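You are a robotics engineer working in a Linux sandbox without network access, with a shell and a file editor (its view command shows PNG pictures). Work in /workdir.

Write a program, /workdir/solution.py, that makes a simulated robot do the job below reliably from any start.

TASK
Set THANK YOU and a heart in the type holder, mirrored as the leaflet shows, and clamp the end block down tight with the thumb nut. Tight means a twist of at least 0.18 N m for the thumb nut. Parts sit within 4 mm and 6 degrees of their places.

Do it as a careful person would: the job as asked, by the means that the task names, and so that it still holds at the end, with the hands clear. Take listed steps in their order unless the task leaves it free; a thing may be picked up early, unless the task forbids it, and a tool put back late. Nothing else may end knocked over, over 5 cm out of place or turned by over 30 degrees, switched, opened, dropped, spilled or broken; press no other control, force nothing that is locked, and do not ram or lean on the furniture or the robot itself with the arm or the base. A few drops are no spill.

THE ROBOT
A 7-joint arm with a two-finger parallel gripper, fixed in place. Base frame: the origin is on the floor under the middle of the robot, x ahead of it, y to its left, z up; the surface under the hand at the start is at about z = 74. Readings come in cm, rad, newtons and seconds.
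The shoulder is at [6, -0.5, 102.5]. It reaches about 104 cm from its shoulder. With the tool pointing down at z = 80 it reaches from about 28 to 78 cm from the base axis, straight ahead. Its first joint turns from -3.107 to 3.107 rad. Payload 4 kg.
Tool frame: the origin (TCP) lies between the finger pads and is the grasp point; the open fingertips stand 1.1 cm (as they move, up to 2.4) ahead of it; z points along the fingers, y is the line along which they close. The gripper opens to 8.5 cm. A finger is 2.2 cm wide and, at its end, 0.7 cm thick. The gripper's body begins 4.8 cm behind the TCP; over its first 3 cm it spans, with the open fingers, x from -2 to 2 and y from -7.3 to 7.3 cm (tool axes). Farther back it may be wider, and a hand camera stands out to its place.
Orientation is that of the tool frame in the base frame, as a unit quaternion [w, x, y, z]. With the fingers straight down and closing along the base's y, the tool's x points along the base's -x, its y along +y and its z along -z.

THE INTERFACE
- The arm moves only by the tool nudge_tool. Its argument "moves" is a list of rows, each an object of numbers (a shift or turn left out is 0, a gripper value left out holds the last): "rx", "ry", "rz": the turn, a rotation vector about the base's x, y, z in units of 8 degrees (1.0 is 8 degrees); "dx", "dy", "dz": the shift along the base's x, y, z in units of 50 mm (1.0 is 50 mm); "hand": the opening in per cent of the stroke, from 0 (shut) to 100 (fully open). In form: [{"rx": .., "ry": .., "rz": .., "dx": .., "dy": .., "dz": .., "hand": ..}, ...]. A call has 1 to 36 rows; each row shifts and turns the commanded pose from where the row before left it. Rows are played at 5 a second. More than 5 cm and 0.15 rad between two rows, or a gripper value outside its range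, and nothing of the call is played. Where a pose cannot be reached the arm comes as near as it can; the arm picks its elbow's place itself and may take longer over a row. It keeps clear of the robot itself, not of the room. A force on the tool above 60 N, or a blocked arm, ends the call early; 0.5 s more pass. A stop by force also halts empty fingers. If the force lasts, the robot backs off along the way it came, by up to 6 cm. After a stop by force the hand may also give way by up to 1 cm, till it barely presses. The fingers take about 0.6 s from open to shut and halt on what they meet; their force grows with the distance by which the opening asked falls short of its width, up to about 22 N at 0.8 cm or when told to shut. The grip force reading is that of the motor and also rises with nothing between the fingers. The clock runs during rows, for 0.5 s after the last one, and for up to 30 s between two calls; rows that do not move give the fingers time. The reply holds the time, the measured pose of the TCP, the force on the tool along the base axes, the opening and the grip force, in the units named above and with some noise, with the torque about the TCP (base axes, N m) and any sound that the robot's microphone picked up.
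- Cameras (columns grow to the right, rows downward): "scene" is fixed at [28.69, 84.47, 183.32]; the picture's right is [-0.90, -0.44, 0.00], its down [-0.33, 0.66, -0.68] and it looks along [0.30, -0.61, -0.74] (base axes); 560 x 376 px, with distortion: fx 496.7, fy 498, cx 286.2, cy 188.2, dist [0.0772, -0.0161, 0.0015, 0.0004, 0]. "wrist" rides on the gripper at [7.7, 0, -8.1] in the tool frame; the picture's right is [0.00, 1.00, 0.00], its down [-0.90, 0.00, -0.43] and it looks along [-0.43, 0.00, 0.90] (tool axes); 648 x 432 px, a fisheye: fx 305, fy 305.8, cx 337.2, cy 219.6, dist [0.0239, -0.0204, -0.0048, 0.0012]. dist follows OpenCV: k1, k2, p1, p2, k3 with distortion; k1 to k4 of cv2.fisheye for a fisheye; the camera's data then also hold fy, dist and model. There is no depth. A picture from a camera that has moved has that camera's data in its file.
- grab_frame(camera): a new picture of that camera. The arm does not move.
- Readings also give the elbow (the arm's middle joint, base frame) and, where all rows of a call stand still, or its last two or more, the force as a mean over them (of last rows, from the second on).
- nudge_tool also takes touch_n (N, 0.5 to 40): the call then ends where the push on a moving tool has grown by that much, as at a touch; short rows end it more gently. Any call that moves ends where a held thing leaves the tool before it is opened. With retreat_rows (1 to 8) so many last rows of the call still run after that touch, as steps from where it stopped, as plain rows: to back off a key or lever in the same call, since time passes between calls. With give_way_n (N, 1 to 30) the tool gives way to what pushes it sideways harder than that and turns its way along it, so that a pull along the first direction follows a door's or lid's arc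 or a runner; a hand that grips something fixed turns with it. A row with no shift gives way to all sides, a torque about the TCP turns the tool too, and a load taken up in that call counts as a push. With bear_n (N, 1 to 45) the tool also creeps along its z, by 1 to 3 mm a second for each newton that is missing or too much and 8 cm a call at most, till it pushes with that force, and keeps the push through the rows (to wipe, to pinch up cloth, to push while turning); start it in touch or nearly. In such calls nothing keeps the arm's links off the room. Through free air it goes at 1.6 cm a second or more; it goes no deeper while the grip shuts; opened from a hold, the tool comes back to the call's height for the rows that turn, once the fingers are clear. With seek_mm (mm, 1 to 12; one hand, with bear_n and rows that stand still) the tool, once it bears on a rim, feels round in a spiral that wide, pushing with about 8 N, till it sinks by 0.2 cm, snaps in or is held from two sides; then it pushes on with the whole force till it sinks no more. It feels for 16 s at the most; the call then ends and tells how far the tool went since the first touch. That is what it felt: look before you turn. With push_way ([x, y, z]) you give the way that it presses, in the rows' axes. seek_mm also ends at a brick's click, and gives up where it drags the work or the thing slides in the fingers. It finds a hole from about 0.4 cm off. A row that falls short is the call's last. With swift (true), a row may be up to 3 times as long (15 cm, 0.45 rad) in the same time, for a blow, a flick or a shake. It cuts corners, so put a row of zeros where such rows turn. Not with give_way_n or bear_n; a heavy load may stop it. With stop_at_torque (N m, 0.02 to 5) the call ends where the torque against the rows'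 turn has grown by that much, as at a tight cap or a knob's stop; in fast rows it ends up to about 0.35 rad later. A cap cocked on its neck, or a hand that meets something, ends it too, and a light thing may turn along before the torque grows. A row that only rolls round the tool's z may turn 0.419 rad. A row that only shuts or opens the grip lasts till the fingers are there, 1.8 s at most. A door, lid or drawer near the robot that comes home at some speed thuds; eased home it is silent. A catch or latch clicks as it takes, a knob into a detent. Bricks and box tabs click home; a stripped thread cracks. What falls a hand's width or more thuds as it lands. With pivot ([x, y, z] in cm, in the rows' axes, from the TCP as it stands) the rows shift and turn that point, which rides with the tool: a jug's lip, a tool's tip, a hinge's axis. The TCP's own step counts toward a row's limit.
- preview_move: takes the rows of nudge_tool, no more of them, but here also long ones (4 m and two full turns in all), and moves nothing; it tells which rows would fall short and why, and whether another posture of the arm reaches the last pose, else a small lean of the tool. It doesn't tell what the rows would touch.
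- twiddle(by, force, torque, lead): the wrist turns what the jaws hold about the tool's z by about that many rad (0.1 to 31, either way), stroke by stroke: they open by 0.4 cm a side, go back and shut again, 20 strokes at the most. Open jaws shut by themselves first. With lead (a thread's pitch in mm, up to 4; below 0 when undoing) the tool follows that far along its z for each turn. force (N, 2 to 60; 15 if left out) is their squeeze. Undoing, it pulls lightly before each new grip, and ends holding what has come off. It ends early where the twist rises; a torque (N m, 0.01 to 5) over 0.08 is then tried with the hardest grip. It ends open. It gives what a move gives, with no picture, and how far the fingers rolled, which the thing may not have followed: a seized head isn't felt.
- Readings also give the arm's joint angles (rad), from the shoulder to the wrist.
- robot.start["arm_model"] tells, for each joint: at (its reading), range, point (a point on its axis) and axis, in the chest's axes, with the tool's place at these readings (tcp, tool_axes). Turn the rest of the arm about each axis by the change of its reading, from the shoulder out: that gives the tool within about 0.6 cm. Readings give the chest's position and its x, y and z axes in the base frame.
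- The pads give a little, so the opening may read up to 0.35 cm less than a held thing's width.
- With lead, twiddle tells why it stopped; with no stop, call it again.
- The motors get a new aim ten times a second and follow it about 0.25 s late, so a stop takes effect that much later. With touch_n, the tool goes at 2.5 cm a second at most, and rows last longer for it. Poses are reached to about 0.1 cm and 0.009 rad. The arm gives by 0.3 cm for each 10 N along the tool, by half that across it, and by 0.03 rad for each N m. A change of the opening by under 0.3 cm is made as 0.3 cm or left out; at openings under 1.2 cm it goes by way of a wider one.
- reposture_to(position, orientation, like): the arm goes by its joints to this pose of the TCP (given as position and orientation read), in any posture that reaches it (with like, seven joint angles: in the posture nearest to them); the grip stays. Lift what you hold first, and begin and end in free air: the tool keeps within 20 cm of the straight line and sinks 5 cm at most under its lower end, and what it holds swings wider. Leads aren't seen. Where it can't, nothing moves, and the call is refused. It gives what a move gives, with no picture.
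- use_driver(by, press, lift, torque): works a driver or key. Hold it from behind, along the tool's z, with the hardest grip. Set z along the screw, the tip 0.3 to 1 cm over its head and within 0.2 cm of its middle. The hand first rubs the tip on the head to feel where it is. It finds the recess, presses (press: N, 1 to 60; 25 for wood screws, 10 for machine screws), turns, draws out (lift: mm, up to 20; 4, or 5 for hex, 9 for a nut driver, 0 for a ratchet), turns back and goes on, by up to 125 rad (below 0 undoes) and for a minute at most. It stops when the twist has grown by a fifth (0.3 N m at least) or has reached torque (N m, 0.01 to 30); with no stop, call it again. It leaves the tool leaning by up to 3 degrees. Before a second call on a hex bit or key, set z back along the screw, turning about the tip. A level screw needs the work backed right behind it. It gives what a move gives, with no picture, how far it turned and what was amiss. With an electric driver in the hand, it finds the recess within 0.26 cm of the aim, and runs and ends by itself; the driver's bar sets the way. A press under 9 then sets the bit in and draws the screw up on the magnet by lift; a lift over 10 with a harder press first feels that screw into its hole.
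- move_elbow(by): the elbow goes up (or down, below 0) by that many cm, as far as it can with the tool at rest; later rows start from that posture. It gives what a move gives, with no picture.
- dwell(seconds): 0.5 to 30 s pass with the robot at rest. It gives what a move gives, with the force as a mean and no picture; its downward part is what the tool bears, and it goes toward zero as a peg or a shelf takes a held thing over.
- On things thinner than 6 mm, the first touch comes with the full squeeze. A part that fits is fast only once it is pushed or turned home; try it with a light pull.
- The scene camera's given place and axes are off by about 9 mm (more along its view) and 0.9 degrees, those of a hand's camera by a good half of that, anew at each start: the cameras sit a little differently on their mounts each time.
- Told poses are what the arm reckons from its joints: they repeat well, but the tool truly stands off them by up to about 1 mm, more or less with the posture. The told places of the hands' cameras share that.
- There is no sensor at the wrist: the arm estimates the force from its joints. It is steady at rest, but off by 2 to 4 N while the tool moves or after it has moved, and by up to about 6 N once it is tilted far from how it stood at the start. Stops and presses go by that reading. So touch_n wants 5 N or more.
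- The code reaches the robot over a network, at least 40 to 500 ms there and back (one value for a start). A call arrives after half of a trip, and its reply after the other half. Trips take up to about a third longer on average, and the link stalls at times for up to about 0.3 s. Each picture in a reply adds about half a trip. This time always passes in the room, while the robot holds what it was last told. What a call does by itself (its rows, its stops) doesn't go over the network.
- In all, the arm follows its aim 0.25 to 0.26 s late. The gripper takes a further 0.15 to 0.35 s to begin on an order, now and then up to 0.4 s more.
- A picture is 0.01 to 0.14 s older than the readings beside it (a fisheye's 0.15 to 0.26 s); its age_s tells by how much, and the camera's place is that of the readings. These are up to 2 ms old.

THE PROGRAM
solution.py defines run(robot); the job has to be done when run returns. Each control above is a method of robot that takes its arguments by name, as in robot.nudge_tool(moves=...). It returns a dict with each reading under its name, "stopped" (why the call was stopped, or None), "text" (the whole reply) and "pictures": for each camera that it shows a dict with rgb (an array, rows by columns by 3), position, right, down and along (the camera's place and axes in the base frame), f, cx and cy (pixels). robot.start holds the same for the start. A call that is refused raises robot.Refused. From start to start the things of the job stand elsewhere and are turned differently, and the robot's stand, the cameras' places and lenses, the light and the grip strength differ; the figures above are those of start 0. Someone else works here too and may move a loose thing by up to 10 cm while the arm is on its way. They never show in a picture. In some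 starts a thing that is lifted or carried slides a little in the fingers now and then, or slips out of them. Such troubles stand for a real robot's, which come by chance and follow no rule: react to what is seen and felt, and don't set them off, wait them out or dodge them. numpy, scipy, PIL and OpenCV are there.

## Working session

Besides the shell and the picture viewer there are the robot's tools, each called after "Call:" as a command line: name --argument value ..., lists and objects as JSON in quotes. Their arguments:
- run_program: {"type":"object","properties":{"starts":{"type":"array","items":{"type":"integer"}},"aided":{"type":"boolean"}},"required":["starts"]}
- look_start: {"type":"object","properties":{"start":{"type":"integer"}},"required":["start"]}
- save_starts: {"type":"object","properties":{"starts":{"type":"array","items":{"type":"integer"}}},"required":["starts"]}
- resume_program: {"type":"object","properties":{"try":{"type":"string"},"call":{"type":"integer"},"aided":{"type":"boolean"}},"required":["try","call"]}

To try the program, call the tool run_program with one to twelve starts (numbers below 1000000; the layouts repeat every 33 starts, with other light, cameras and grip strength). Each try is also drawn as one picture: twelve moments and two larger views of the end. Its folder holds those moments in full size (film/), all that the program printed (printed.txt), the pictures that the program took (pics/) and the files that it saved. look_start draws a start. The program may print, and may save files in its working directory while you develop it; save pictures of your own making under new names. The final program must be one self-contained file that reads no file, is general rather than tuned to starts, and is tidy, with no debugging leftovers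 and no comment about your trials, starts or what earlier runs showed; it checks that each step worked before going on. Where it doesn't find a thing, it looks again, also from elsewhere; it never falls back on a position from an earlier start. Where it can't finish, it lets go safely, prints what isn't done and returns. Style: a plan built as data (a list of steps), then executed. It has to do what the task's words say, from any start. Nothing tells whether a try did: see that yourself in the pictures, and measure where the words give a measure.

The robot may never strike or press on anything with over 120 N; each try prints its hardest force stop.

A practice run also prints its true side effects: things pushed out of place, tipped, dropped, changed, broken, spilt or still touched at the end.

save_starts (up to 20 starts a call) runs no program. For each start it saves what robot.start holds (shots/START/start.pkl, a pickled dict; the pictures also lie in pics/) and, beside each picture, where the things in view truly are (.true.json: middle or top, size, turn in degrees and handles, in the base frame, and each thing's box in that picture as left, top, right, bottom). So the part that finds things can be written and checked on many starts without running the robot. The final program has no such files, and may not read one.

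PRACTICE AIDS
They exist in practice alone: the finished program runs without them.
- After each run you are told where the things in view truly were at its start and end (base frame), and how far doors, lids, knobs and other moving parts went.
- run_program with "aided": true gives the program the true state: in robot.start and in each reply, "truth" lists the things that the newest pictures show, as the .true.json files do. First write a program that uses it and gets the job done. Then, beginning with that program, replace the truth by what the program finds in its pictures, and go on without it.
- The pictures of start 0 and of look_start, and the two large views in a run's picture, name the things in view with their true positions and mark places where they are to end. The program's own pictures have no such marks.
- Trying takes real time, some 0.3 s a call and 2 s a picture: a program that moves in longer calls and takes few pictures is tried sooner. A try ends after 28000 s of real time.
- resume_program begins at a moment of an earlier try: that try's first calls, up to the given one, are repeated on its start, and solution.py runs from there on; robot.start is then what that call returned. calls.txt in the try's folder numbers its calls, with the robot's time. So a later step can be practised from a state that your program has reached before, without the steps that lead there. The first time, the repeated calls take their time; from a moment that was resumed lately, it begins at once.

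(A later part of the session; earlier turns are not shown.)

View /tmp/a.png

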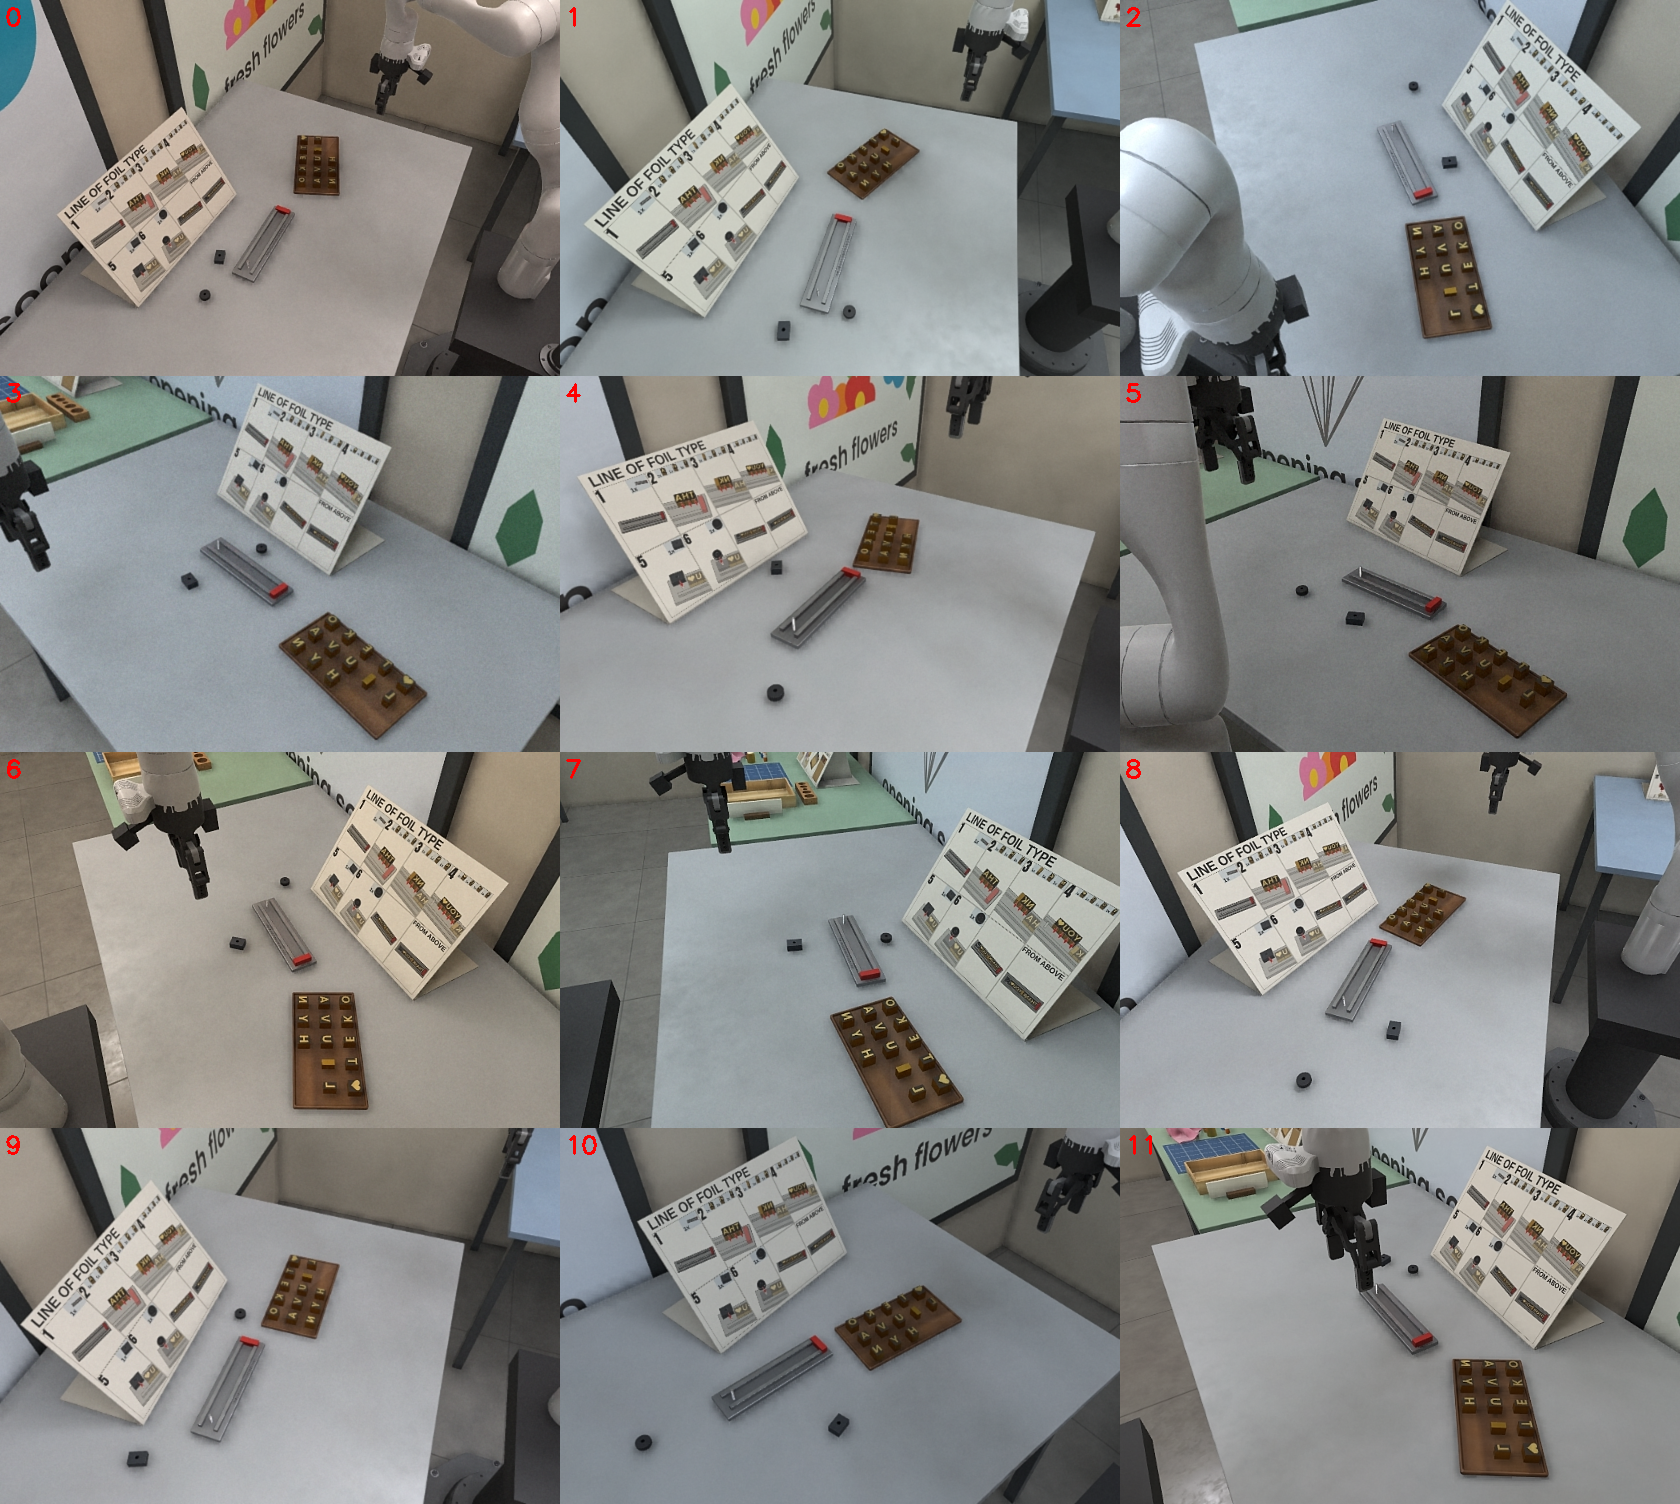

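```bash
cd /workdir; cat > /tmp/t.py <<'E'
import json,pickle,numpy as np
for i in range(40):
    s=pickle.load(open(f'shots/{i}/start.pkl','rb'))
    T={}
    for c in ('scene','wrist'):
        for t in json.load(open(f'shots/{i}/pics/000_{c}.true.json'))['things']: T[t['name']]=t
    for n in T:
        if 'block' not in n and n not in ('type case','thumb nut'): print(i,T[n])
    t=T['letter t block']; a=np.radians(t['yaw']); R=np.array([[np.cos(a),np.sin(a)],[-np.sin(a),np.cos(a)]])
    if i<8: print(i,[(n[7] if n.startswith('letter') else n[:5],tuple(np.round(R@(np.array(v['centre'][:2])-t['centre'][:2]),1).tolist()),v['yaw']-t['yaw'],v['size'][0]) for n,v in T.items() if n not in('end block','thumb nut')])
    w=s['pictures']['wrist']; print('   ',w['rgb'].shape,w['f'],w['cx'],w['cy'],w['dist'],w['model'],np.round(w['position']-np.array(s['position']),1),w['along'], s['width'])
E
python3 /tmp/t.py
```

```text
0 [('t', (0.0, 0.0), 0.0, 1.5), ('h', (-4.5, -9.1), 0.0, 1.8), ('a', (-13.8, -4.6), 0.0, 2.0), ('n', (-13.8, -9.1), 0.0, 1.8), ('k', (-9.2, -0.1), 0.0, 1.7), ('blank', (0.0, -4.4), 0.0, 1.1), ('y', (-9.1, -9.0), 0.0, 1.6), ('o', (-13.8, -0.0), 0.0, 2.0), ('u', (-4.6, -4.5), 0.0, 1.7), ('heart', (4.6, 0.1), 0.0, 2.2), ('v', (-9.2, -4.5), 0.0, 1.9), ('type ', (-4.6, -4.5), 0.0, 25.0), ('l', (4.6, -4.4), 0.0, 1.2), ('e', (-4.6, 0.0), 0.0, 1.3)]
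    (432, 648, 3) 305.0 337.2 219.6 [ 0.0239 -0.0204 -0.0048  0.0012] fisheye [-7.7 -0.1  8.1] [ 4.326e-01 -1.000e-04 -9.017e-01] 8.53
1 [('t', (0.0, 0.0), 0.0, 1.5), ('h', (-4.5, -9.0), 0.0, 1.8), ('a', (-13.8, -4.7), 0.0, 2.0), ('n', (-13.7, -9.1), 0.0, 1.8), ('k', (-9.2, -0.1), 0.0, 1.7), ('blank', (0.1, -4.5), 0.0, 1.1), ('y', (-9.1, -9.1), 0.0, 1.6), ('o', (-13.8, -0.1), 0.0, 2.0), ('u', (-4.5, -4.6), 0.0, 1.7), ('heart', (4.6, 0.0), 0.0, 2.2), ('l', (4.7, -4.5), 0.0, 1.2), ('type ', (-4.5, -4.6), 0.0, 25.0), ('v', (-9.1, -4.6), 0.0, 1.9), ('e', (-4.6, -0.0), 0.0, 1.3)]
    (432, 648, 3) 305.0 337.2 219.6 [ 0.0239 -0.0204 -0.0048  0.0012] fisheye [-7.7  0.1  8.1] [ 0.43   -0.0024 -0.9028] 8.51
2 [('t', (0.0, 0.0), 0.0, 1.5), ('h', (-4.6, -9.1), 0.0, 1.8), ('a', (-13.8, -4.5), 0.0, 2.0), ('n', (-13.8, -9.0), 0.0, 1.8), ('k', (-9.1, -0.1), 0.0, 1.7), ('blank', (0.0, -4.5), 0.0, 1.1), ('y', (-9.2, -9.0), 0.0, 1.6), ('o', (-13.8, 0.0), 0.0, 2.0), ('u', (-4.6, -4.6), 0.0, 1.7), ('heart', (4.6, -0.1), 0.0, 2.2), ('l', (4.6, -4.6), 0.0, 1.2)]
    (432, 648, 3) 305.0 337.2 219.6 [ 0.0239 -0.0204 -0.0048  0.0012] fisheye [-7.8  0.   8.1] [ 4.328e-01  3.000e-04 -9.015e-01] 8.51
3 [('t', (0.0, 0.0), 0.0, 1.5), ('h', (-4.6, -8.9), 0.0, 1.8), ('a', (-13.8, -4.5), 0.0, 2.0), ('n', (-13.8, -9.0), 0.0, 1.8), ('k', (-9.2, 0.1), 0.0, 1.7), ('blank', (0.0, -4.4), 0.0, 1.1), ('y', (-9.2, -9.0), 0.0, 1.6), ('o', (-13.8, 0.0), 0.0, 2.0), ('u', (-4.6, -4.4), 0.0, 1.7), ('heart', (4.6, 0.0), 0.0, 2.2)]
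    (432, 648, 3) 305.0 337.2 219.6 [ 0.0239 -0.0204 -0.0048  0.0012] fisheye [-7.7  0.   8.1] [ 4.308e-01  6.000e-04 -9.024e-01] 8.52
4 [('t', (0.0, 0.0), 0.0, 1.5), ('h', (-4.6, -9.1), 0.0, 1.8), ('a', (-13.8, -4.6), 0.0, 2.0), ('n', (-13.8, -9.0), 0.0, 1.8), ('k', (-9.2, -0.1), 0.0, 1.7), ('blank', (-0.1, -4.6), 0.0, 1.1), ('y', (-9.2, -9.0), 0.0, 1.6), ('o', (-13.8, 0.0), 0.0, 2.0), ('u', (-4.6, -4.5), 0.0, 1.7), ('heart', (4.6, -0.1), 0.0, 2.2), ('v', (-9.2, -4.5), 0.0, 1.9), ('type ', (-4.6, -4.5), 0.0, 25.0), ('e', (-4.6, -0.0), 0.0, 1.3), ('l', (4.6, -4.6), 0.0, 1.2)]
    (432, 648, 3) 305.0 337.2 219.6 [ 0.0239 -0.0204 -0.0048  0.0012] fisheye [-7.7 -0.1  8.1] [ 0.4308  0.0012 -0.9025] 8.53
5 {'name': 'type holder', 'centre': [63.0, 17.2, 76.0], 'size': [24.5, 6.4, 4.0], 'yaw': -90.0, 'tilt': 0, 'foot_top_z': [74.0, 78.0], 'box': [198, 281, 336, 317]}
5 [('t', (0.0, 0.0), 0.0, 1.5), ('h', (-4.5, -9.0), 0.0, 1.8), ('a', (-13.8, -4.6), 0.0, 2.0), ('n', (-13.7, -9.0), 0.0, 1.8), ('k', (-9.2, -0.0), 0.0, 1.7), ('blank', (0.0, -4.5), 0.0, 1.1), ('y', (-9.1, -9.0), 0.0, 1.6), ('o', (-13.8, -0.1), 0.0, 2.0), ('u', (-4.6, -4.5), 0.0, 1.7), ('heart', (4.6, 0.1), 0.0, 2.2), ('type ', (-34.7, -0.3), 12.0, 24.5)]
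    (432, 648, 3) 305.0 337.2 219.6 [ 0.0239 -0.0204 -0.0048  0.0012] fisheye [-7.7  0.   8.1] [ 4.320e-01  8.000e-04 -9.018e-01] 8.52
6 {'name': 'type holder', 'centre': [63.0, 22.2, 76.0], 'size': [24.5, 6.4, 4.0], 'yaw': -90.0, 'tilt': 0, 'foot_top_z': [74.0, 78.0], 'box': [311, 252, 467, 289]}
6 [('t', (0.0, 0.0), 0.0, 1.5), ('h', (-4.7, -8.9), 0.0, 1.8), ('a', (-13.8, -4.3), 0.0, 2.0), ('n', (-13.8, -8.9), 0.0, 1.8), ('k', (-9.2, 0.1), 0.0, 1.7), ('blank', (0.0, -4.5), 0.0, 1.1), ('y', (-9.2, -8.9), 0.0, 1.6), ('o', (-13.7, 0.1), 0.0, 2.0), ('u', (-4.6, -4.4), 0.0, 1.7), ('heart', (4.7, -0.0), 0.0, 2.2), ('type ', (-35.4, -13.3), 25.0, 24.5), ('v', (-9.2, -4.4), 0.0, 1.9), ('type ', (-4.6, -4.4), 0.0, 25.0), ('e', (-4.6, 0.1), 0.0, 1.3)]
    (432, 648, 3) 305.0 337.2 219.6 [ 0.0239 -0.0204 -0.0048  0.0012] fisheye [-7.7 -0.1  8.1] [ 4.303e-01 -7.000e-04 -9.026e-01] 8.52
7 {'name': 'type holder', 'centre': [68.0, 17.2, 76.0], 'size': [24.5, 6.4, 4.0], 'yaw': -90.0, 'tilt': 0, 'foot_top_z': [74.0, 78.0], 'box': [242, 280, 397, 316]}
7 [('t', (0.0, 0.0), 0.0, 1.5), ('h', (-4.7, -9.0), 0.0, 1.8), ('a', (-13.8, -4.4), 0.0, 2.0), ('n', (-13.9, -8.9), 0.0, 1.8), ('k', (-9.3, 0.0), 0.0, 1.7), ('blank', (-0.1, -4.5), 0.0, 1.1), ('y', (-9.3, -8.9), 0.0, 1.6), ('o', (-13.8, 0.1), 0.0, 2.0), ('u', (-4.7, -4.5), 0.0, 1.7), ('heart', (4.5, -0.1), 0.0, 2.2), ('type ', (-34.4, 1.7), -7.0, 24.5)]
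    (432, 648, 3) 305.0 337.2 219.6 [ 0.0239 -0.0204 -0.0048  0.0012] fisheye [-7.7 -0.   8.1] [ 0.4312 -0.0025 -0.9022] 8.53
    (432, 648, 3) 305.0 337.2 219.6 [ 0.0239 -0.0204 -0.0048  0.0012] fisheye [-7.7 -0.   8.1] [ 4.318e-01  7.000e-04 -9.020e-01] 8.52
    (432, 648, 3) 305.0 337.2 219.6 [ 0.0239 -0.0204 -0.0048  0.0012] fisheye [-7.7 -0.1  8.1] [ 0.4315  0.001  -0.9021] 8.51
    (432, 648, 3) 305.0 337.2 219.6 [ 0.0239 -0.0204 -0.0048  0.0012] fisheye [-7.7  0.1  8.1] [ 4.308e-01  9.000e-04 -9.024e-01] 8.53
11 {'name': 'type holder', 'centre': [68.0, 22.2, 76.0], 'size': [24.5, 6.4, 4.0], 'yaw': -90.0, 'tilt': 0, 'foot_top_z': [74.0, 78.0], 'box': [392, 238, 539, 281]}
    (432, 648, 3) 305.0 337.2 219.6 [ 0.0239 -0.0204 -0.0048  0.0012] fisheye [-7.7 -0.   8.1] [ 0.431  -0.0012 -0.9024] 8.51
    (432, 648, 3) 305.0 337.2 219.6 [ 0.0239 -0.0204 -0.0048  0.0012] fisheye [-7.7  0.   8.1] [ 4.308e-01 -8.000e-04 -9.025e-01] 8.52
    (432, 648, 3) 305.0 337.2 219.6 [ 0.0239 -0.0204 -0.0048  0.0012] fisheye [-7.6 -0.   8.1] [ 0.4299  0.001  -0.9029] 8.52
14 {'name': 'type holder', 'centre': [68.0, 17.2, 76.0], 'size': [24.5, 6.4, 4.0], 'yaw': -90.0, 'tilt': 0, 'foot_top_z': [74.0, 78.0], 'box': [176, 270, 327, 311]}
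    (432, 648, 3) 305.0 337.2 219.6 [ 0.0239 -0.0204 -0.0048  0.0012] fisheye [-7.7  0.   8.1] [ 4.309e-01 -3.000e-04 -9.024e-01] 8.53
    (432, 648, 3) 305.0 337.2 219.6 [ 0.0239 -0.0204 -0.0048  0.0012] fisheye [-7.7  0.   8.1] [ 4.309e-01 -8.000e-04 -9.024e-01] 8.51
16 {'name': 'type holder', 'centre': [63.0, 17.2, 76.0], 'size': [24.5, 6.4, 4.0], 'yaw': -90.0, 'tilt': 0, 'foot_top_z': [74.0, 78.0], 'box': [190, 237, 367, 281]}
    (432, 648, 3) 305.0 337.2 219.6 [ 0.0239 -0.0204 -0.0048  0.0012] fisheye [-7.6  0.   8.1] [ 4.282e-01 -2.000e-04 -9.037e-01] 8.51
    (432, 648, 3) 305.0 337.2 219.6 [ 0.0239 -0.0204 -0.0048  0.0012] fisheye [-7.7 -0.   8.1] [ 0.4301 -0.0022 -0.9028] 8.53
    (432, 648, 3) 305.0 337.2 219.6 [ 0.0239 -0.0204 -0.0048  0.0012] fisheye [-7.7 -0.   8.1] [ 0.4308  0.0017 -0.9024] 8.51
    (432, 648, 3) 305.0 337.2 219.6 [ 0.0239 -0.0204 -0.0048  0.0012] fisheye [-7.7 -0.   8.1] [ 4.298e-01 -2.000e-04 -9.029e-01] 8.5
    (432, 648, 3) 305.0 337.2 219.6 [ 0.0239 -0.0204 -0.0048  0.0012] fisheye [-7.7 -0.   8.1] [ 0.4318 -0.0015 -0.902 ] 8.51
    (432, 648, 3) 305.0 337.2 219.6 [ 0.0239 -0.0204 -0.0048  0.0012] fisheye [-7.7  0.   8.1] [ 4.329e-01  9.000e-04 -9.014e-01] 8.52
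    (432, 648, 3) 305.0 337.2 219.6 [ 0.0239 -0.0204 -0.0048  0.0012] fisheye [-7.7  0.   8.1] [ 4.312e-01  8.000e-04 -9.022e-01] 8.51
    (432, 648, 3) 305.0 337.2 219.6 [ 0.0239 -0.0204 -0.0048  0.0012] fisheye [-7.7 -0.   8.1] [ 4.289e-01 -3.000e-04 -9.034e-01] 8.5
24 {'name': 'type holder', 'centre': [68.0, 22.2, 76.0], 'size': [24.5, 6.4, 4.0], 'yaw': -90.0, 'tilt': 0, 'foot_top_z': [74.0, 78.0], 'box': [248, 275, 393, 308]}
    (432, 648, 3) 305.0 337.2 219.6 [ 0.0239 -0.0204 -0.0048  0.0012] fisheye [-7.7  0.   8.1] [ 0.4319  0.0012 -0.9019] 8.51
    (432, 648, 3) 305.0 337.2 219.6 [ 0.0239 -0.0204 -0.0048  0.0012] fisheye [-7.7 -0.   8.1] [ 0.4316  0.0018 -0.9021] 8.5
26 {'name': 'type holder', 'centre': [63.0, 27.2, 76.0], 'size': [24.5, 6.4, 4.0], 'yaw': -90.0, 'tilt': 0, 'foot_top_z': [74.0, 78.0], 'box': [334, 244, 486, 283]}
    (432, 648, 3) 305.0 337.2 219.6 [ 0.0239 -0.0204 -0.0048  0.0012] fisheye [-7.7 -0.1  8.1] [ 4.296e-01 -2.000e-04 -9.030e-01] 8.53
    (432, 648, 3) 305.0 337.2 219.6 [ 0.0239 -0.0204 -0.0048  0.0012] fisheye [-7.7 -0.   8.1] [ 0.4297  0.0013 -0.9029] 8.52
28 {'name': 'type holder', 'centre': [63.0, 27.2, 76.0], 'size': [24.5, 6.4, 4.0], 'yaw': -90.0, 'tilt': 0, 'foot_top_z': [74.0, 78.0], 'box': [211, 299, 349, 340]}
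    (432, 648, 3) 305.0 337.2 219.6 [ 0.0239 -0.0204 -0.0048  0.0012] fisheye [-7.7  0.   8.1] [ 0.4305 -0.     -0.9026] 8.53
    (432, 648, 3) 305.0 337.2 219.6 [ 0.0239 -0.0204 -0.0048  0.0012] fisheye [-7.7  0.   8.1] [ 0.4304 -0.0011 -0.9026] 8.52
    (432, 648, 3) 305.0 337.2 219.6 [ 0.0239 -0.0204 -0.0048  0.0012] fisheye [-7.8  0.   8.1] [ 0.4326  0.001  -0.9016] 8.51
    (432, 648, 3) 305.0 337.2 219.6 [ 0.0239 -0.0204 -0.0048  0.0012] fisheye [-7.6  0.   8.1] [ 0.4315  0.0017 -0.9021] 8.52
    (432, 648, 3) 305.0 337.2 219.6 [ 0.0239 -0.0204 -0.0048  0.0012] fisheye [-7.7  0.   8.1] [ 4.314e-01  5.000e-04 -9.022e-01] 8.53
    (432, 648, 3) 305.0 337.2 219.6 [ 0.0239 -0.0204 -0.0048  0.0012] fisheye [-7.6 -0.1  8.1] [ 0.4283  0.0013 -0.9036] 8.52
    (432, 648, 3) 305.0 337.2 219.6 [ 0.0239 -0.0204 -0.0048  0.0012] fisheye [-7.7  0.   8.1] [ 4.297e-01 -8.000e-04 -9.030e-01] 8.53
    (432, 648, 3) 305.0 337.2 219.6 [ 0.0239 -0.0204 -0.0048  0.0012] fisheye [-7.8  0.   8.1] [ 4.298e-01  5.000e-04 -9.030e-01] 8.51
    (432, 648, 3) 305.0 337.2 219.6 [ 0.0239 -0.0204 -0.0048  0.0012] fisheye [-7.7 -0.   8.1] [ 0.4302  0.0023 -0.9027] 8.53
37 {'name': 'type holder', 'centre': [63.0, 17.2, 76.0], 'size': [24.5, 6.4, 4.0], 'yaw': -90.0, 'tilt': 0, 'foot_top_z': [74.0, 78.0], 'box': [203, 282, 347, 319]}
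    (432, 648, 3) 305.0 337.2 219.6 [ 0.0239 -0.0204 -0.0048  0.0012] fisheye [-7.7 -0.   8.1] [ 0.4325  0.0013 -0.9017] 8.53
38 {'name': 'type holder', 'centre': [63.0, 17.2, 76.0], 'size': [24.5, 6.4, 4.0], 'yaw': -90.0, 'tilt': 0, 'foot_top_z': [74.0, 78.0], 'box': [357, 224, 525, 270]}
    (432, 648, 3) 305.0 337.2 219.6 [ 0.0239 -0.0204 -0.0048  0.0012] fisheye [-7.7 -0.1  8.1] [ 4.298e-01  6.000e-04 -9.029e-01] 8.53
    (432, 648, 3) 305.0 337.2 219.6 [ 0.0239 -0.0204 -0.0048  0.0012] fisheye [-7.7 -0.1  8.1] [ 4.303e-01  8.000e-04 -9.027e-01] 8.52
```

Call:
look_start --start 7

```text
time: 0.0
position: [43.45, 19.76, 103.82]
orientation: [0.0, 0.0, 1.0, 0.0]
wrist_force: [0.0, 0.0, 0.0]
wrist_torque: [0.0, 0.0, 0.0]
width: 8.53
grip_force: 0.0
joint angles: [0.009, 0.363, -0.675, 1.524, 0.23, 1.335, 2.435]
elbow: [20.61, -0.6, 142.01]
chest position: [-0.0, -0.0, 102.48]
chest axes: [[1.0, 0.0, 0.0], [0.0, 1.0, 0.0], [0.0, 0.0, 1.0]]
pictures: runs/003_start7/pics/000_scene.png, runs/003_start7/pics/000_wrist.png
```

View /workdir/runs/003_start7/pics/000_wrist.png

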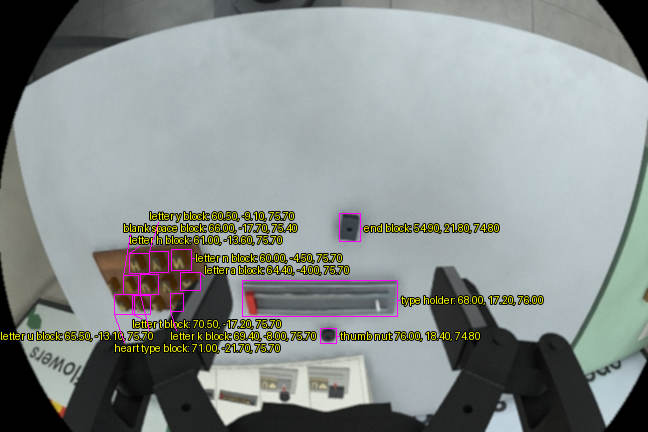

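View /workdir/runs/003_start7/pics/000_scene.png

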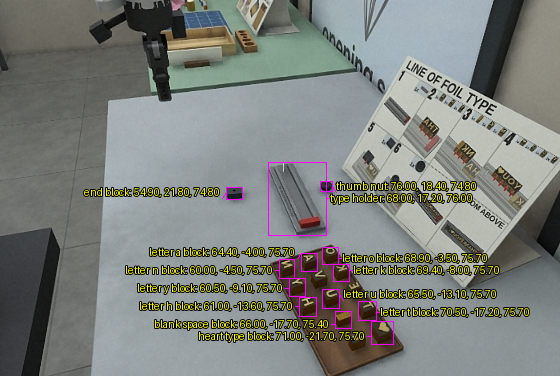

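```bash
mkdir -p /workdir/dev; cd /workdir; cat > dev/base.py <<'E'
import numpy as np, cv2, pickle
from scipy.spatial.transform import Rotation as Rot
DOWN=np.diag([-1.,1.,-1.])
def rz(a): return Rot.from_euler('z',a,degrees=True).as_matrix()
def ry(a): return Rot.from_euler('y',a,degrees=True).as_matrix()
def rx(a): return Rot.from_euler('x',a,degrees=True).as_matrix()
def qm(q): return Rot.from_quat([q[1],q[2],q[3],q[0]]).as_matrix()
class A:
    def __init__(s,robot):
        s.r=robot; s.last=robot.start; s.n=0
    @property
    def p(s): return np.array(s.last['position'],float)
    @property
    def R(s): return qm(s.last['orientation'])
    def rows(s,p,R,step=4.0,hand=None,still=0):
        d=np.array(p,float)-s.p; w=Rot.from_matrix(R@s.R.T).as_rotvec()
        n=int(max(1,np.ceil(np.linalg.norm(d)/step),np.ceil(np.linalg.norm(w)/0.14)))
        row=dict(zip(('dx','dy','dz','rx','ry','rz'),map(float,np.r_[d/5/n,np.degrees(w)/8/n])))
        if hand is not None: row['hand']=hand
        return [dict(row) for _ in range(n)]+[{'dx':0.0}]*still
    def go(s,p,R=None,step=4.0,hand=None,still=0,show=True,**k):
        R=s.R if R is None else R
        s.last=s.r.nudge_tool(moves=s.rows(p,R,step,hand,still),**k)
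        if show: print('go',np.round(p,2),'->',s.last['position'],'rot err',np.round(np.degrees(Rot.from_matrix(R@s.R.T).as_rotvec()),2),'F',s.last['wrist_force'],'w',s.last['width'],s.last['grip_force'],s.last['stopped'],list(s.last.get('pictures',{})),'t',s.last['time'])
        return s.last
    def hand(s,h):
        s.last=s.r.nudge_tool(moves=[{'hand':h}]); print('hand',h,s.last['width'],s.last['grip_force'],s.last['wrist_force'],s.last['position'])
    def pic(s,c='wrist'):
        r=s.r.grab_frame(camera=c); return r
E
cat > /tmp/main.py <<'E'
def run(robot):
    a=A(robot)
    r=a.go([55,20,98],DOWN); print(r['text'])
    r=a.pic(); print(r['text'], r.keys())
    for y in (35,22,9):
        a.go([74,y,92],ry(-45)@DOWN); a.pic()
    a.go([68,17.2,92],DOWN); a.pic()
    for y in (8,17,26):
        a.go([68,y,82],DOWN); a.pic()
    a.go([62,26,82],DOWN); a.pic()
    a.go([54.9,21.8,82],DOWN); a.pic()
    a.go([54.9,21.8,79],DOWN); a.pic()
    a.go([74,18.4,82],DOWN); a.pic()
    a.go([76,18.4,79],DOWN); a.pic()
    a.go([66,10,92],DOWN)
    a.go([64,-13,90],DOWN); a.pic()
    a.go([65.5,-13.1,82],rz(7)@DOWN); a.pic()
    for h in (60,40,30,20,0):
        a.hand(h); a.pic()
    print(robot.preview_move(moves=a.rows([80,50,76],DOWN))['text'])
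E
cat dev/base.py /tmp/main.py > solution.py
```

```text
(no output)
```

Call:
run_program --starts '[7]' --aided true

```text
start 7: the program ran to its end; ended at 34 s after 42 calls; force stops 0; side effects: none; picture: runs/004_start7/film.png
truly, at the start (base frame, cm): letter t block middle [70.5, -17.2, 75.7], turned -83.0 degrees; letter h block middle [61.0, -13.6, 75.7], turned -83.0 degrees; letter a block middle [64.4, -4.0, 75.7], turned -83.0 degrees; letter n block middle [60.0, -4.5, 75.7], turned -83.0 degrees; letter k block middle [69.4, -8.0, 75.7], turned -83.0 degrees; blank space block middle [66.0, -17.7, 75.4], turned -83.0 degrees; letter y block middle [60.5, -9.1, 75.7], turned -83.0 degrees; letter o block middle [68.9, -3.5, 75.7], turned -83.0 degrees; letter u block middle [65.5, -13.1, 75.7], turned -83.0 degrees; heart type block middle [71.0, -21.7, 75.7], turned -83.0 degrees; end block middle [54.9, 21.8, 74.8], turned 172.0 degrees; thumb nut middle [76.0, 18.4, 74.8], turned 66.0 degrees; type holder middle [68.0, 17.2, 76.0], turned -90.0 degrees
truly, at the end (base frame, cm): letter t block middle [70.5, -17.2, 75.7], turned -83.0 degrees; letter h block middle [61.0, -13.6, 75.7], turned -83.0 degrees; letter a block middle [64.4, -4.0, 75.7], turned -83.0 degrees; letter n block middle [60.0, -4.5, 75.7], turned -83.0 degrees; letter k block middle [69.4, -8.0, 75.7], turned -83.0 degrees; blank space block middle [66.0, -17.7, 75.4], turned -83.0 degrees; letter y block middle [60.5, -9.1, 75.7], turned -83.0 degrees; letter o block middle [68.9, -3.5, 75.7], turned -83.0 degrees; letter u block middle [65.5, -13.1, 75.7], turned -83.0 degrees; heart type block middle [71.0, -21.7, 75.7], turned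 -83.0 degrees; end block middle [54.9, 21.8, 74.8], turned 172.0 degrees; thumb nut middle [76.0, 18.4, 74.8], turned 66.0 degrees; type case middle [65.5, -13.1, 74.4], turned -83.0 degrees; letter e block middle [70.0, -12.6, 75.7], turned -83.0 degrees; letter v block middle [65.0, -8.5, 75.7], turned -83.0 degrees; letter l block middle [66.6, -22.3, 75.7], turned -83.0 degrees
 [0.065, 0.651, -0.6, 1.267, 0.36, 1.332, 2.489]
elbow: [31.21, 1.01, 136.22]
joints allow a turn about the tool's z of: [6.283, -1.047]
chest position: [-0.0, -0.0, 102.48]
chest axes: [[1.0, 0.0, 0.0], [0.0, 1.0, 0.0], [0.0, 0.0, 1.0]]
taken dict_keys(['stopped', 'text', 'taken', 'truth', 'pictures'])
go [74 35 92] -> [74.01, 35.0, 92.11] rot err [-0.17 -0.08 -0.19] F [-2.5, -0.5, -0.1] w 8.53 0.1 None [] t 3.5
go [74 22 92] -> [73.9, 22.05, 91.99] rot err [-0.12  0.03 -0.3 ] F [-2.4, -0.7, 0.2] w 8.53 0.0 None [] t 5.0
go [74  9 92] -> [74.15, 9.08, 91.96] rot err [-0.03  0.13  0.36] F [-1.8, -0.6, -0.6] w 8.53 0.1 None [] t 7.2
go [68.  17.2 92. ] -> [67.89, 17.13, 91.97] rot err [ 0.23  0.   -0.11] F [0.4, 0.3, -0.4] w 8.53 0.1 None [] t 10.0
go [68  8 82] -> [68.06, 8.05, 82.07] rot err [ 0.    0.11 -0.23] F [-0.9, 0.5, -0.2] w 8.53 0.1 None [] t 11.5
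go [68 17 82] -> [67.98, 16.84, 82.03] rot err [-0.11 -0.11  0.34] F [-1.1, 0.7, 0.0] w 8.53 0.1 None [] t 13.5
go [68 26 82] -> [67.94, 26.01, 81.95] rot err [ 0.   -0.34 -0.23] F [-0.5, 1.3, -1.2] w 8.53 0.1 None [] t 14.9
go [62 26 82] -> [62.06, 26.06, 82.06] rot err [ 0.11  0.34 -0.11] F [0.2, 1.0, -0.6] w 8.53 0.1 None [] t 16.7
go [54.9 21.8 82. ] -> [54.84, 21.78, 81.95] rot err [-0.11  0.11  0.46] F [0.1, -1.3, -1.7] w 8.53 0.1 None [] t 17.9
go [54.9 21.8 79. ] -> [54.98, 21.83, 79.01] rot err [ 0.    0.   -0.11] F [-0.8, 1.4, 0.6] w 8.53 0.1 None [] t 18.8
go [74.  18.4 82. ] -> [73.95, 18.33, 82.04] rot err [ 0.   -0.11 -0.11] F [-0.6, 0.3, -0.6] w 8.53 0.1 None [] t 21.3
go [76.  18.4 79. ] -> [75.97, 18.35, 78.95] rot err [ 0.   -0.11 -0.11] F [-1.0, 0.5, -0.4] w 8.53 0.0 None [] t 22.3
go [66 10 92] -> [65.98, 10.04, 92.01] rot err [-0.11  0.11 -0.11] F [0.8, 0.1, -1.1] w 8.53 0.0 None [] t 24.1
go [ 64 -13  90] -> [64.1, -12.99, 89.95] rot err [ 0.11 -0.11  0.23] F [-0.6, 0.3, -0.9] w 8.53 0.2 None [] t 25.8
go [ 65.5 -13.1  82. ] -> [65.55, -13.13, 82.04] rot err [-0.01  0.11 -0.11] F [0.0, 2.2, -1.0] w 8.53 0.1 None [] t 27.1
hand 60 5.12 0.1 [-0.2, 2.0, -1.3] [65.45, -13.18, 82.04]
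hand 40 3.4 0.1 [-0.1, 2.0, -1.3] [65.45, -13.18, 82.05]
hand 30 2.52 0.0 [-0.2, 1.9, -1.4] [65.45, -13.18, 82.05]
hand 20 1.72 0.1 [-0.2, 2.1, -1.5] [65.45, -13.18, 82.05]
hand 0 0.0 27.0 [-0.1, 1.9, -1.3] [65.45, -13.18, 82.05]
would fall short: row 11, 12, 13, 14, 15, 16, 17 (row 11: joint 4 at its end (1 is at the shoulder); short by 1.6 cm and 0.0 rad; no clear posture reaches the last pose from here)
```

```bash
cd /workdir; ls runs/004_start7 runs/004_start7/pics; head -30 runs/004_start7/printed.txt; head -20 runs/004_start7/calls.txt
```

```text
runs/004_start7:
calls.txt
film
film.png
pics
printed.txt
solution.py

runs/004_start7/pics:
000_scene.json
000_scene.png
000_wrist.json
000_wrist.png
002_wrist.json
002_wrist.png
004_wrist.json
004_wrist.png
006_wrist.json
006_wrist.png
009_wrist.json
009_wrist.png
011_wrist.json
011_wrist.png
014_wrist.json
014_wrist.png
016_wrist.json
016_wrist.png
018_wrist.json
018_wrist.png
021_wrist.json
021_wrist.png
023_wrist.json
023_wrist.png
025_wrist.json
025_wrist.png
027_wrist.json
027_wrist.png
030_wrist.json
030_wrist.png
033_wrist.json
033_wrist.png
035_wrist.json
035_wrist.png
038_wrist.json
038_wrist.png
040_wrist.json
040_wrist.png
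042_wrist.json
042_wrist.png
044_wrist.json
044_wrist.png
046_wrist.json
046_wrist.png
go [55 20 98] -> [55.02, 20.0, 97.98] rot err [ 0.11 -0.11  0.  ] F [0.4, -0.5, 0.7] w 8.53 0.1 None [] t 1.5
time: 1.5
position: [55.02, 20.0, 97.98]
orientation: [-0.001, 0.0, 1.0, -0.001]
wrist_force: [0.4, -0.5, 0.7]
wrist_torque: [-0.06, 0.03, -0.01]
width: 8.53
grip_force: 0.1
joint angles: [0.065, 0.651, -0.6, 1.267, 0.36, 1.332, 2.489]
elbow: [31.21, 1.01, 136.22]
joints allow a turn about the tool's z of: [6.283, -1.047]
chest position: [-0.0, -0.0, 102.48]
chest axes: [[1.0, 0.0, 0.0], [0.0, 1.0, 0.0], [0.0, 0.0, 1.0]]
taken dict_keys(['stopped', 'text', 'taken', 'truth', 'pictures'])
go [74 35 92] -> [74.01, 35.0, 92.11] rot err [-0.17 -0.08 -0.19] F [-2.5, -0.5, -0.1] w 8.53 0.1 None [] t 3.5
go [74 22 92] -> [73.9, 22.05, 91.99] rot err [-0.12  0.03 -0.3 ] F [-2.4, -0.7, 0.2] w 8.53 0.0 None [] t 5.0
go [74  9 92] -> [74.15, 9.08, 91.96] rot err [-0.03  0.13  0.36] F [-1.8, -0.6, -0.6] w 8.53 0.1 None [] t 7.2
go [68.  17.2 92. ] -> [67.89, 17.13, 91.97] rot err [ 0.23  0.   -0.11] F [0.4, 0.3, -0.4] w 8.53 0.1 None [] t 10.0
go [68  8 82] -> [68.06, 8.05, 82.07] rot err [ 0.    0.11 -0.23] F [-0.9, 0.5, -0.2] w 8.53 0.1 None [] t 11.5
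go [68 17 82] -> [67.98, 16.84, 82.03] rot err [-0.11 -0.11  0.34] F [-1.1, 0.7, 0.0] w 8.53 0.1 None [] t 13.5
go [68 26 82] -> [67.94, 26.01, 81.95] rot err [ 0.   -0.34 -0.23] F [-0.5, 1.3, -1.2] w 8.53 0.1 None [] t 14.9
go [62 26 82] -> [62.06, 26.06, 82.06] rot err [ 0.11  0.34 -0.11] F [0.2, 1.0, -0.6] w 8.53 0.1 None [] t 16.7
go [54.9 21.8 82. ] -> [54.84, 21.78, 81.95] rot err [-0.11  0.11  0.46] F [0.1, -1.3, -1.7] w 8.53 0.1 None [] t 17.9
go [54.9 21.8 79. ] -> [54.98, 21.83, 79.01] rot err [ 0.    0.   -0.11] F [-0.8, 1.4, 0.6] w 8.53 0.1 None [] t 18.8
go [74.  18.4 82. ] -> [73.95, 18.33, 82.04] rot err [ 0.   -0.11 -0.11] F [-0.6, 0.3, -0.6] w 8.53 0.1 None [] t 21.3
go [76.  18.4 79. ] -> [75.97, 18.35, 78.95] rot err [ 0.   -0.11 -0.11] F [-1.0, 0.5, -0.4] w 8.53 0.0 None [] t 22.3
go [66 10 92] -> [65.98, 10.04, 92.01] rot err [-0.11  0.11 -0.11] F [0.8, 0.1, -1.1] w 8.53 0.0 None [] t 24.1
go [ 64 -13  90] -> [64.1, -12.99, 89.95] rot err [ 0.11 -0.11  0.23] F [-0.6, 0.3, -0.9] w 8.53 0.2 None [] t 25.8
go [ 65.5 -13.1  82. ] -> [65.55, -13.13, 82.04] rot err [-0.01  0.11 -0.11] F [0.0, 2.2, -1.0] w 8.53 0.1 None [] t 27.1
hand 60 5.12 0.1 [-0.2, 2.0, -1.3] [65.45, -13.18, 82.04]
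1 1.5 s nudge_tool
2 1.6 s grab_frame
3 3.5 s nudge_tool
4 3.6 s grab_frame
5 5.0 s nudge_tool
6 5.0 s grab_frame
7 7.2 s nudge_tool
8 7.2 s grab_frame
9 10.0 s nudge_tool
10 10.1 s grab_frame
11 11.5 s nudge_tool
12 11.5 s grab_frame
13 13.5 s nudge_tool
14 13.5 s grab_frame
15 14.9 s nudge_tool
16 14.9 s grab_frame
17 16.7 s nudge_tool
18 16.7 s grab_frame
19 17.9 s nudge_tool
20 18.0 s grab_frame
```

```bash
cd /workdir; cat > dev/mont.py <<'E'
import sys,cv2,numpy as np,glob
def mont(files,out,cols=2,scale=1.0,rot=False,crop=None):
    ims=[]
    for f in files:
        im=cv2.imread(f)
        if crop: im=im[crop[1]:crop[3],crop[0]:crop[2]]
        if rot: im=im[::-1,::-1].copy()
        im=cv2.resize(im,None,fx=scale,fy=scale,interpolation=cv2.INTER_CUBIC)
        if ims and im.shape!=ims[0].shape: im=cv2.resize(im,ims[0].shape[1::-1])
        cv2.putText(im,f.split('/')[-1][:-4],(5,18),0,0.55,(0,0,255),2); ims.append(im)
    while len(ims)%cols: ims.append(np.zeros_like(ims[0]))
    cv2.imwrite(out,np.vstack([np.hstack(ims[i:i+cols]) for i in range(0,len(ims),cols)]))
E
python3 -c "
import sys; sys.path.insert(0,'dev')
from mont import *
f=sorted(glob.glob('runs/004_start7/pics/*wrist.png'))
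mont(f[2:5],'/tmp/a.png',2,1.5,True)
mont(f[5:11],'/tmp/b.png',2,1.25)
mont(f[11:21],'/tmp/c.png',3,1.0)
"
```

```text
(no output)
```

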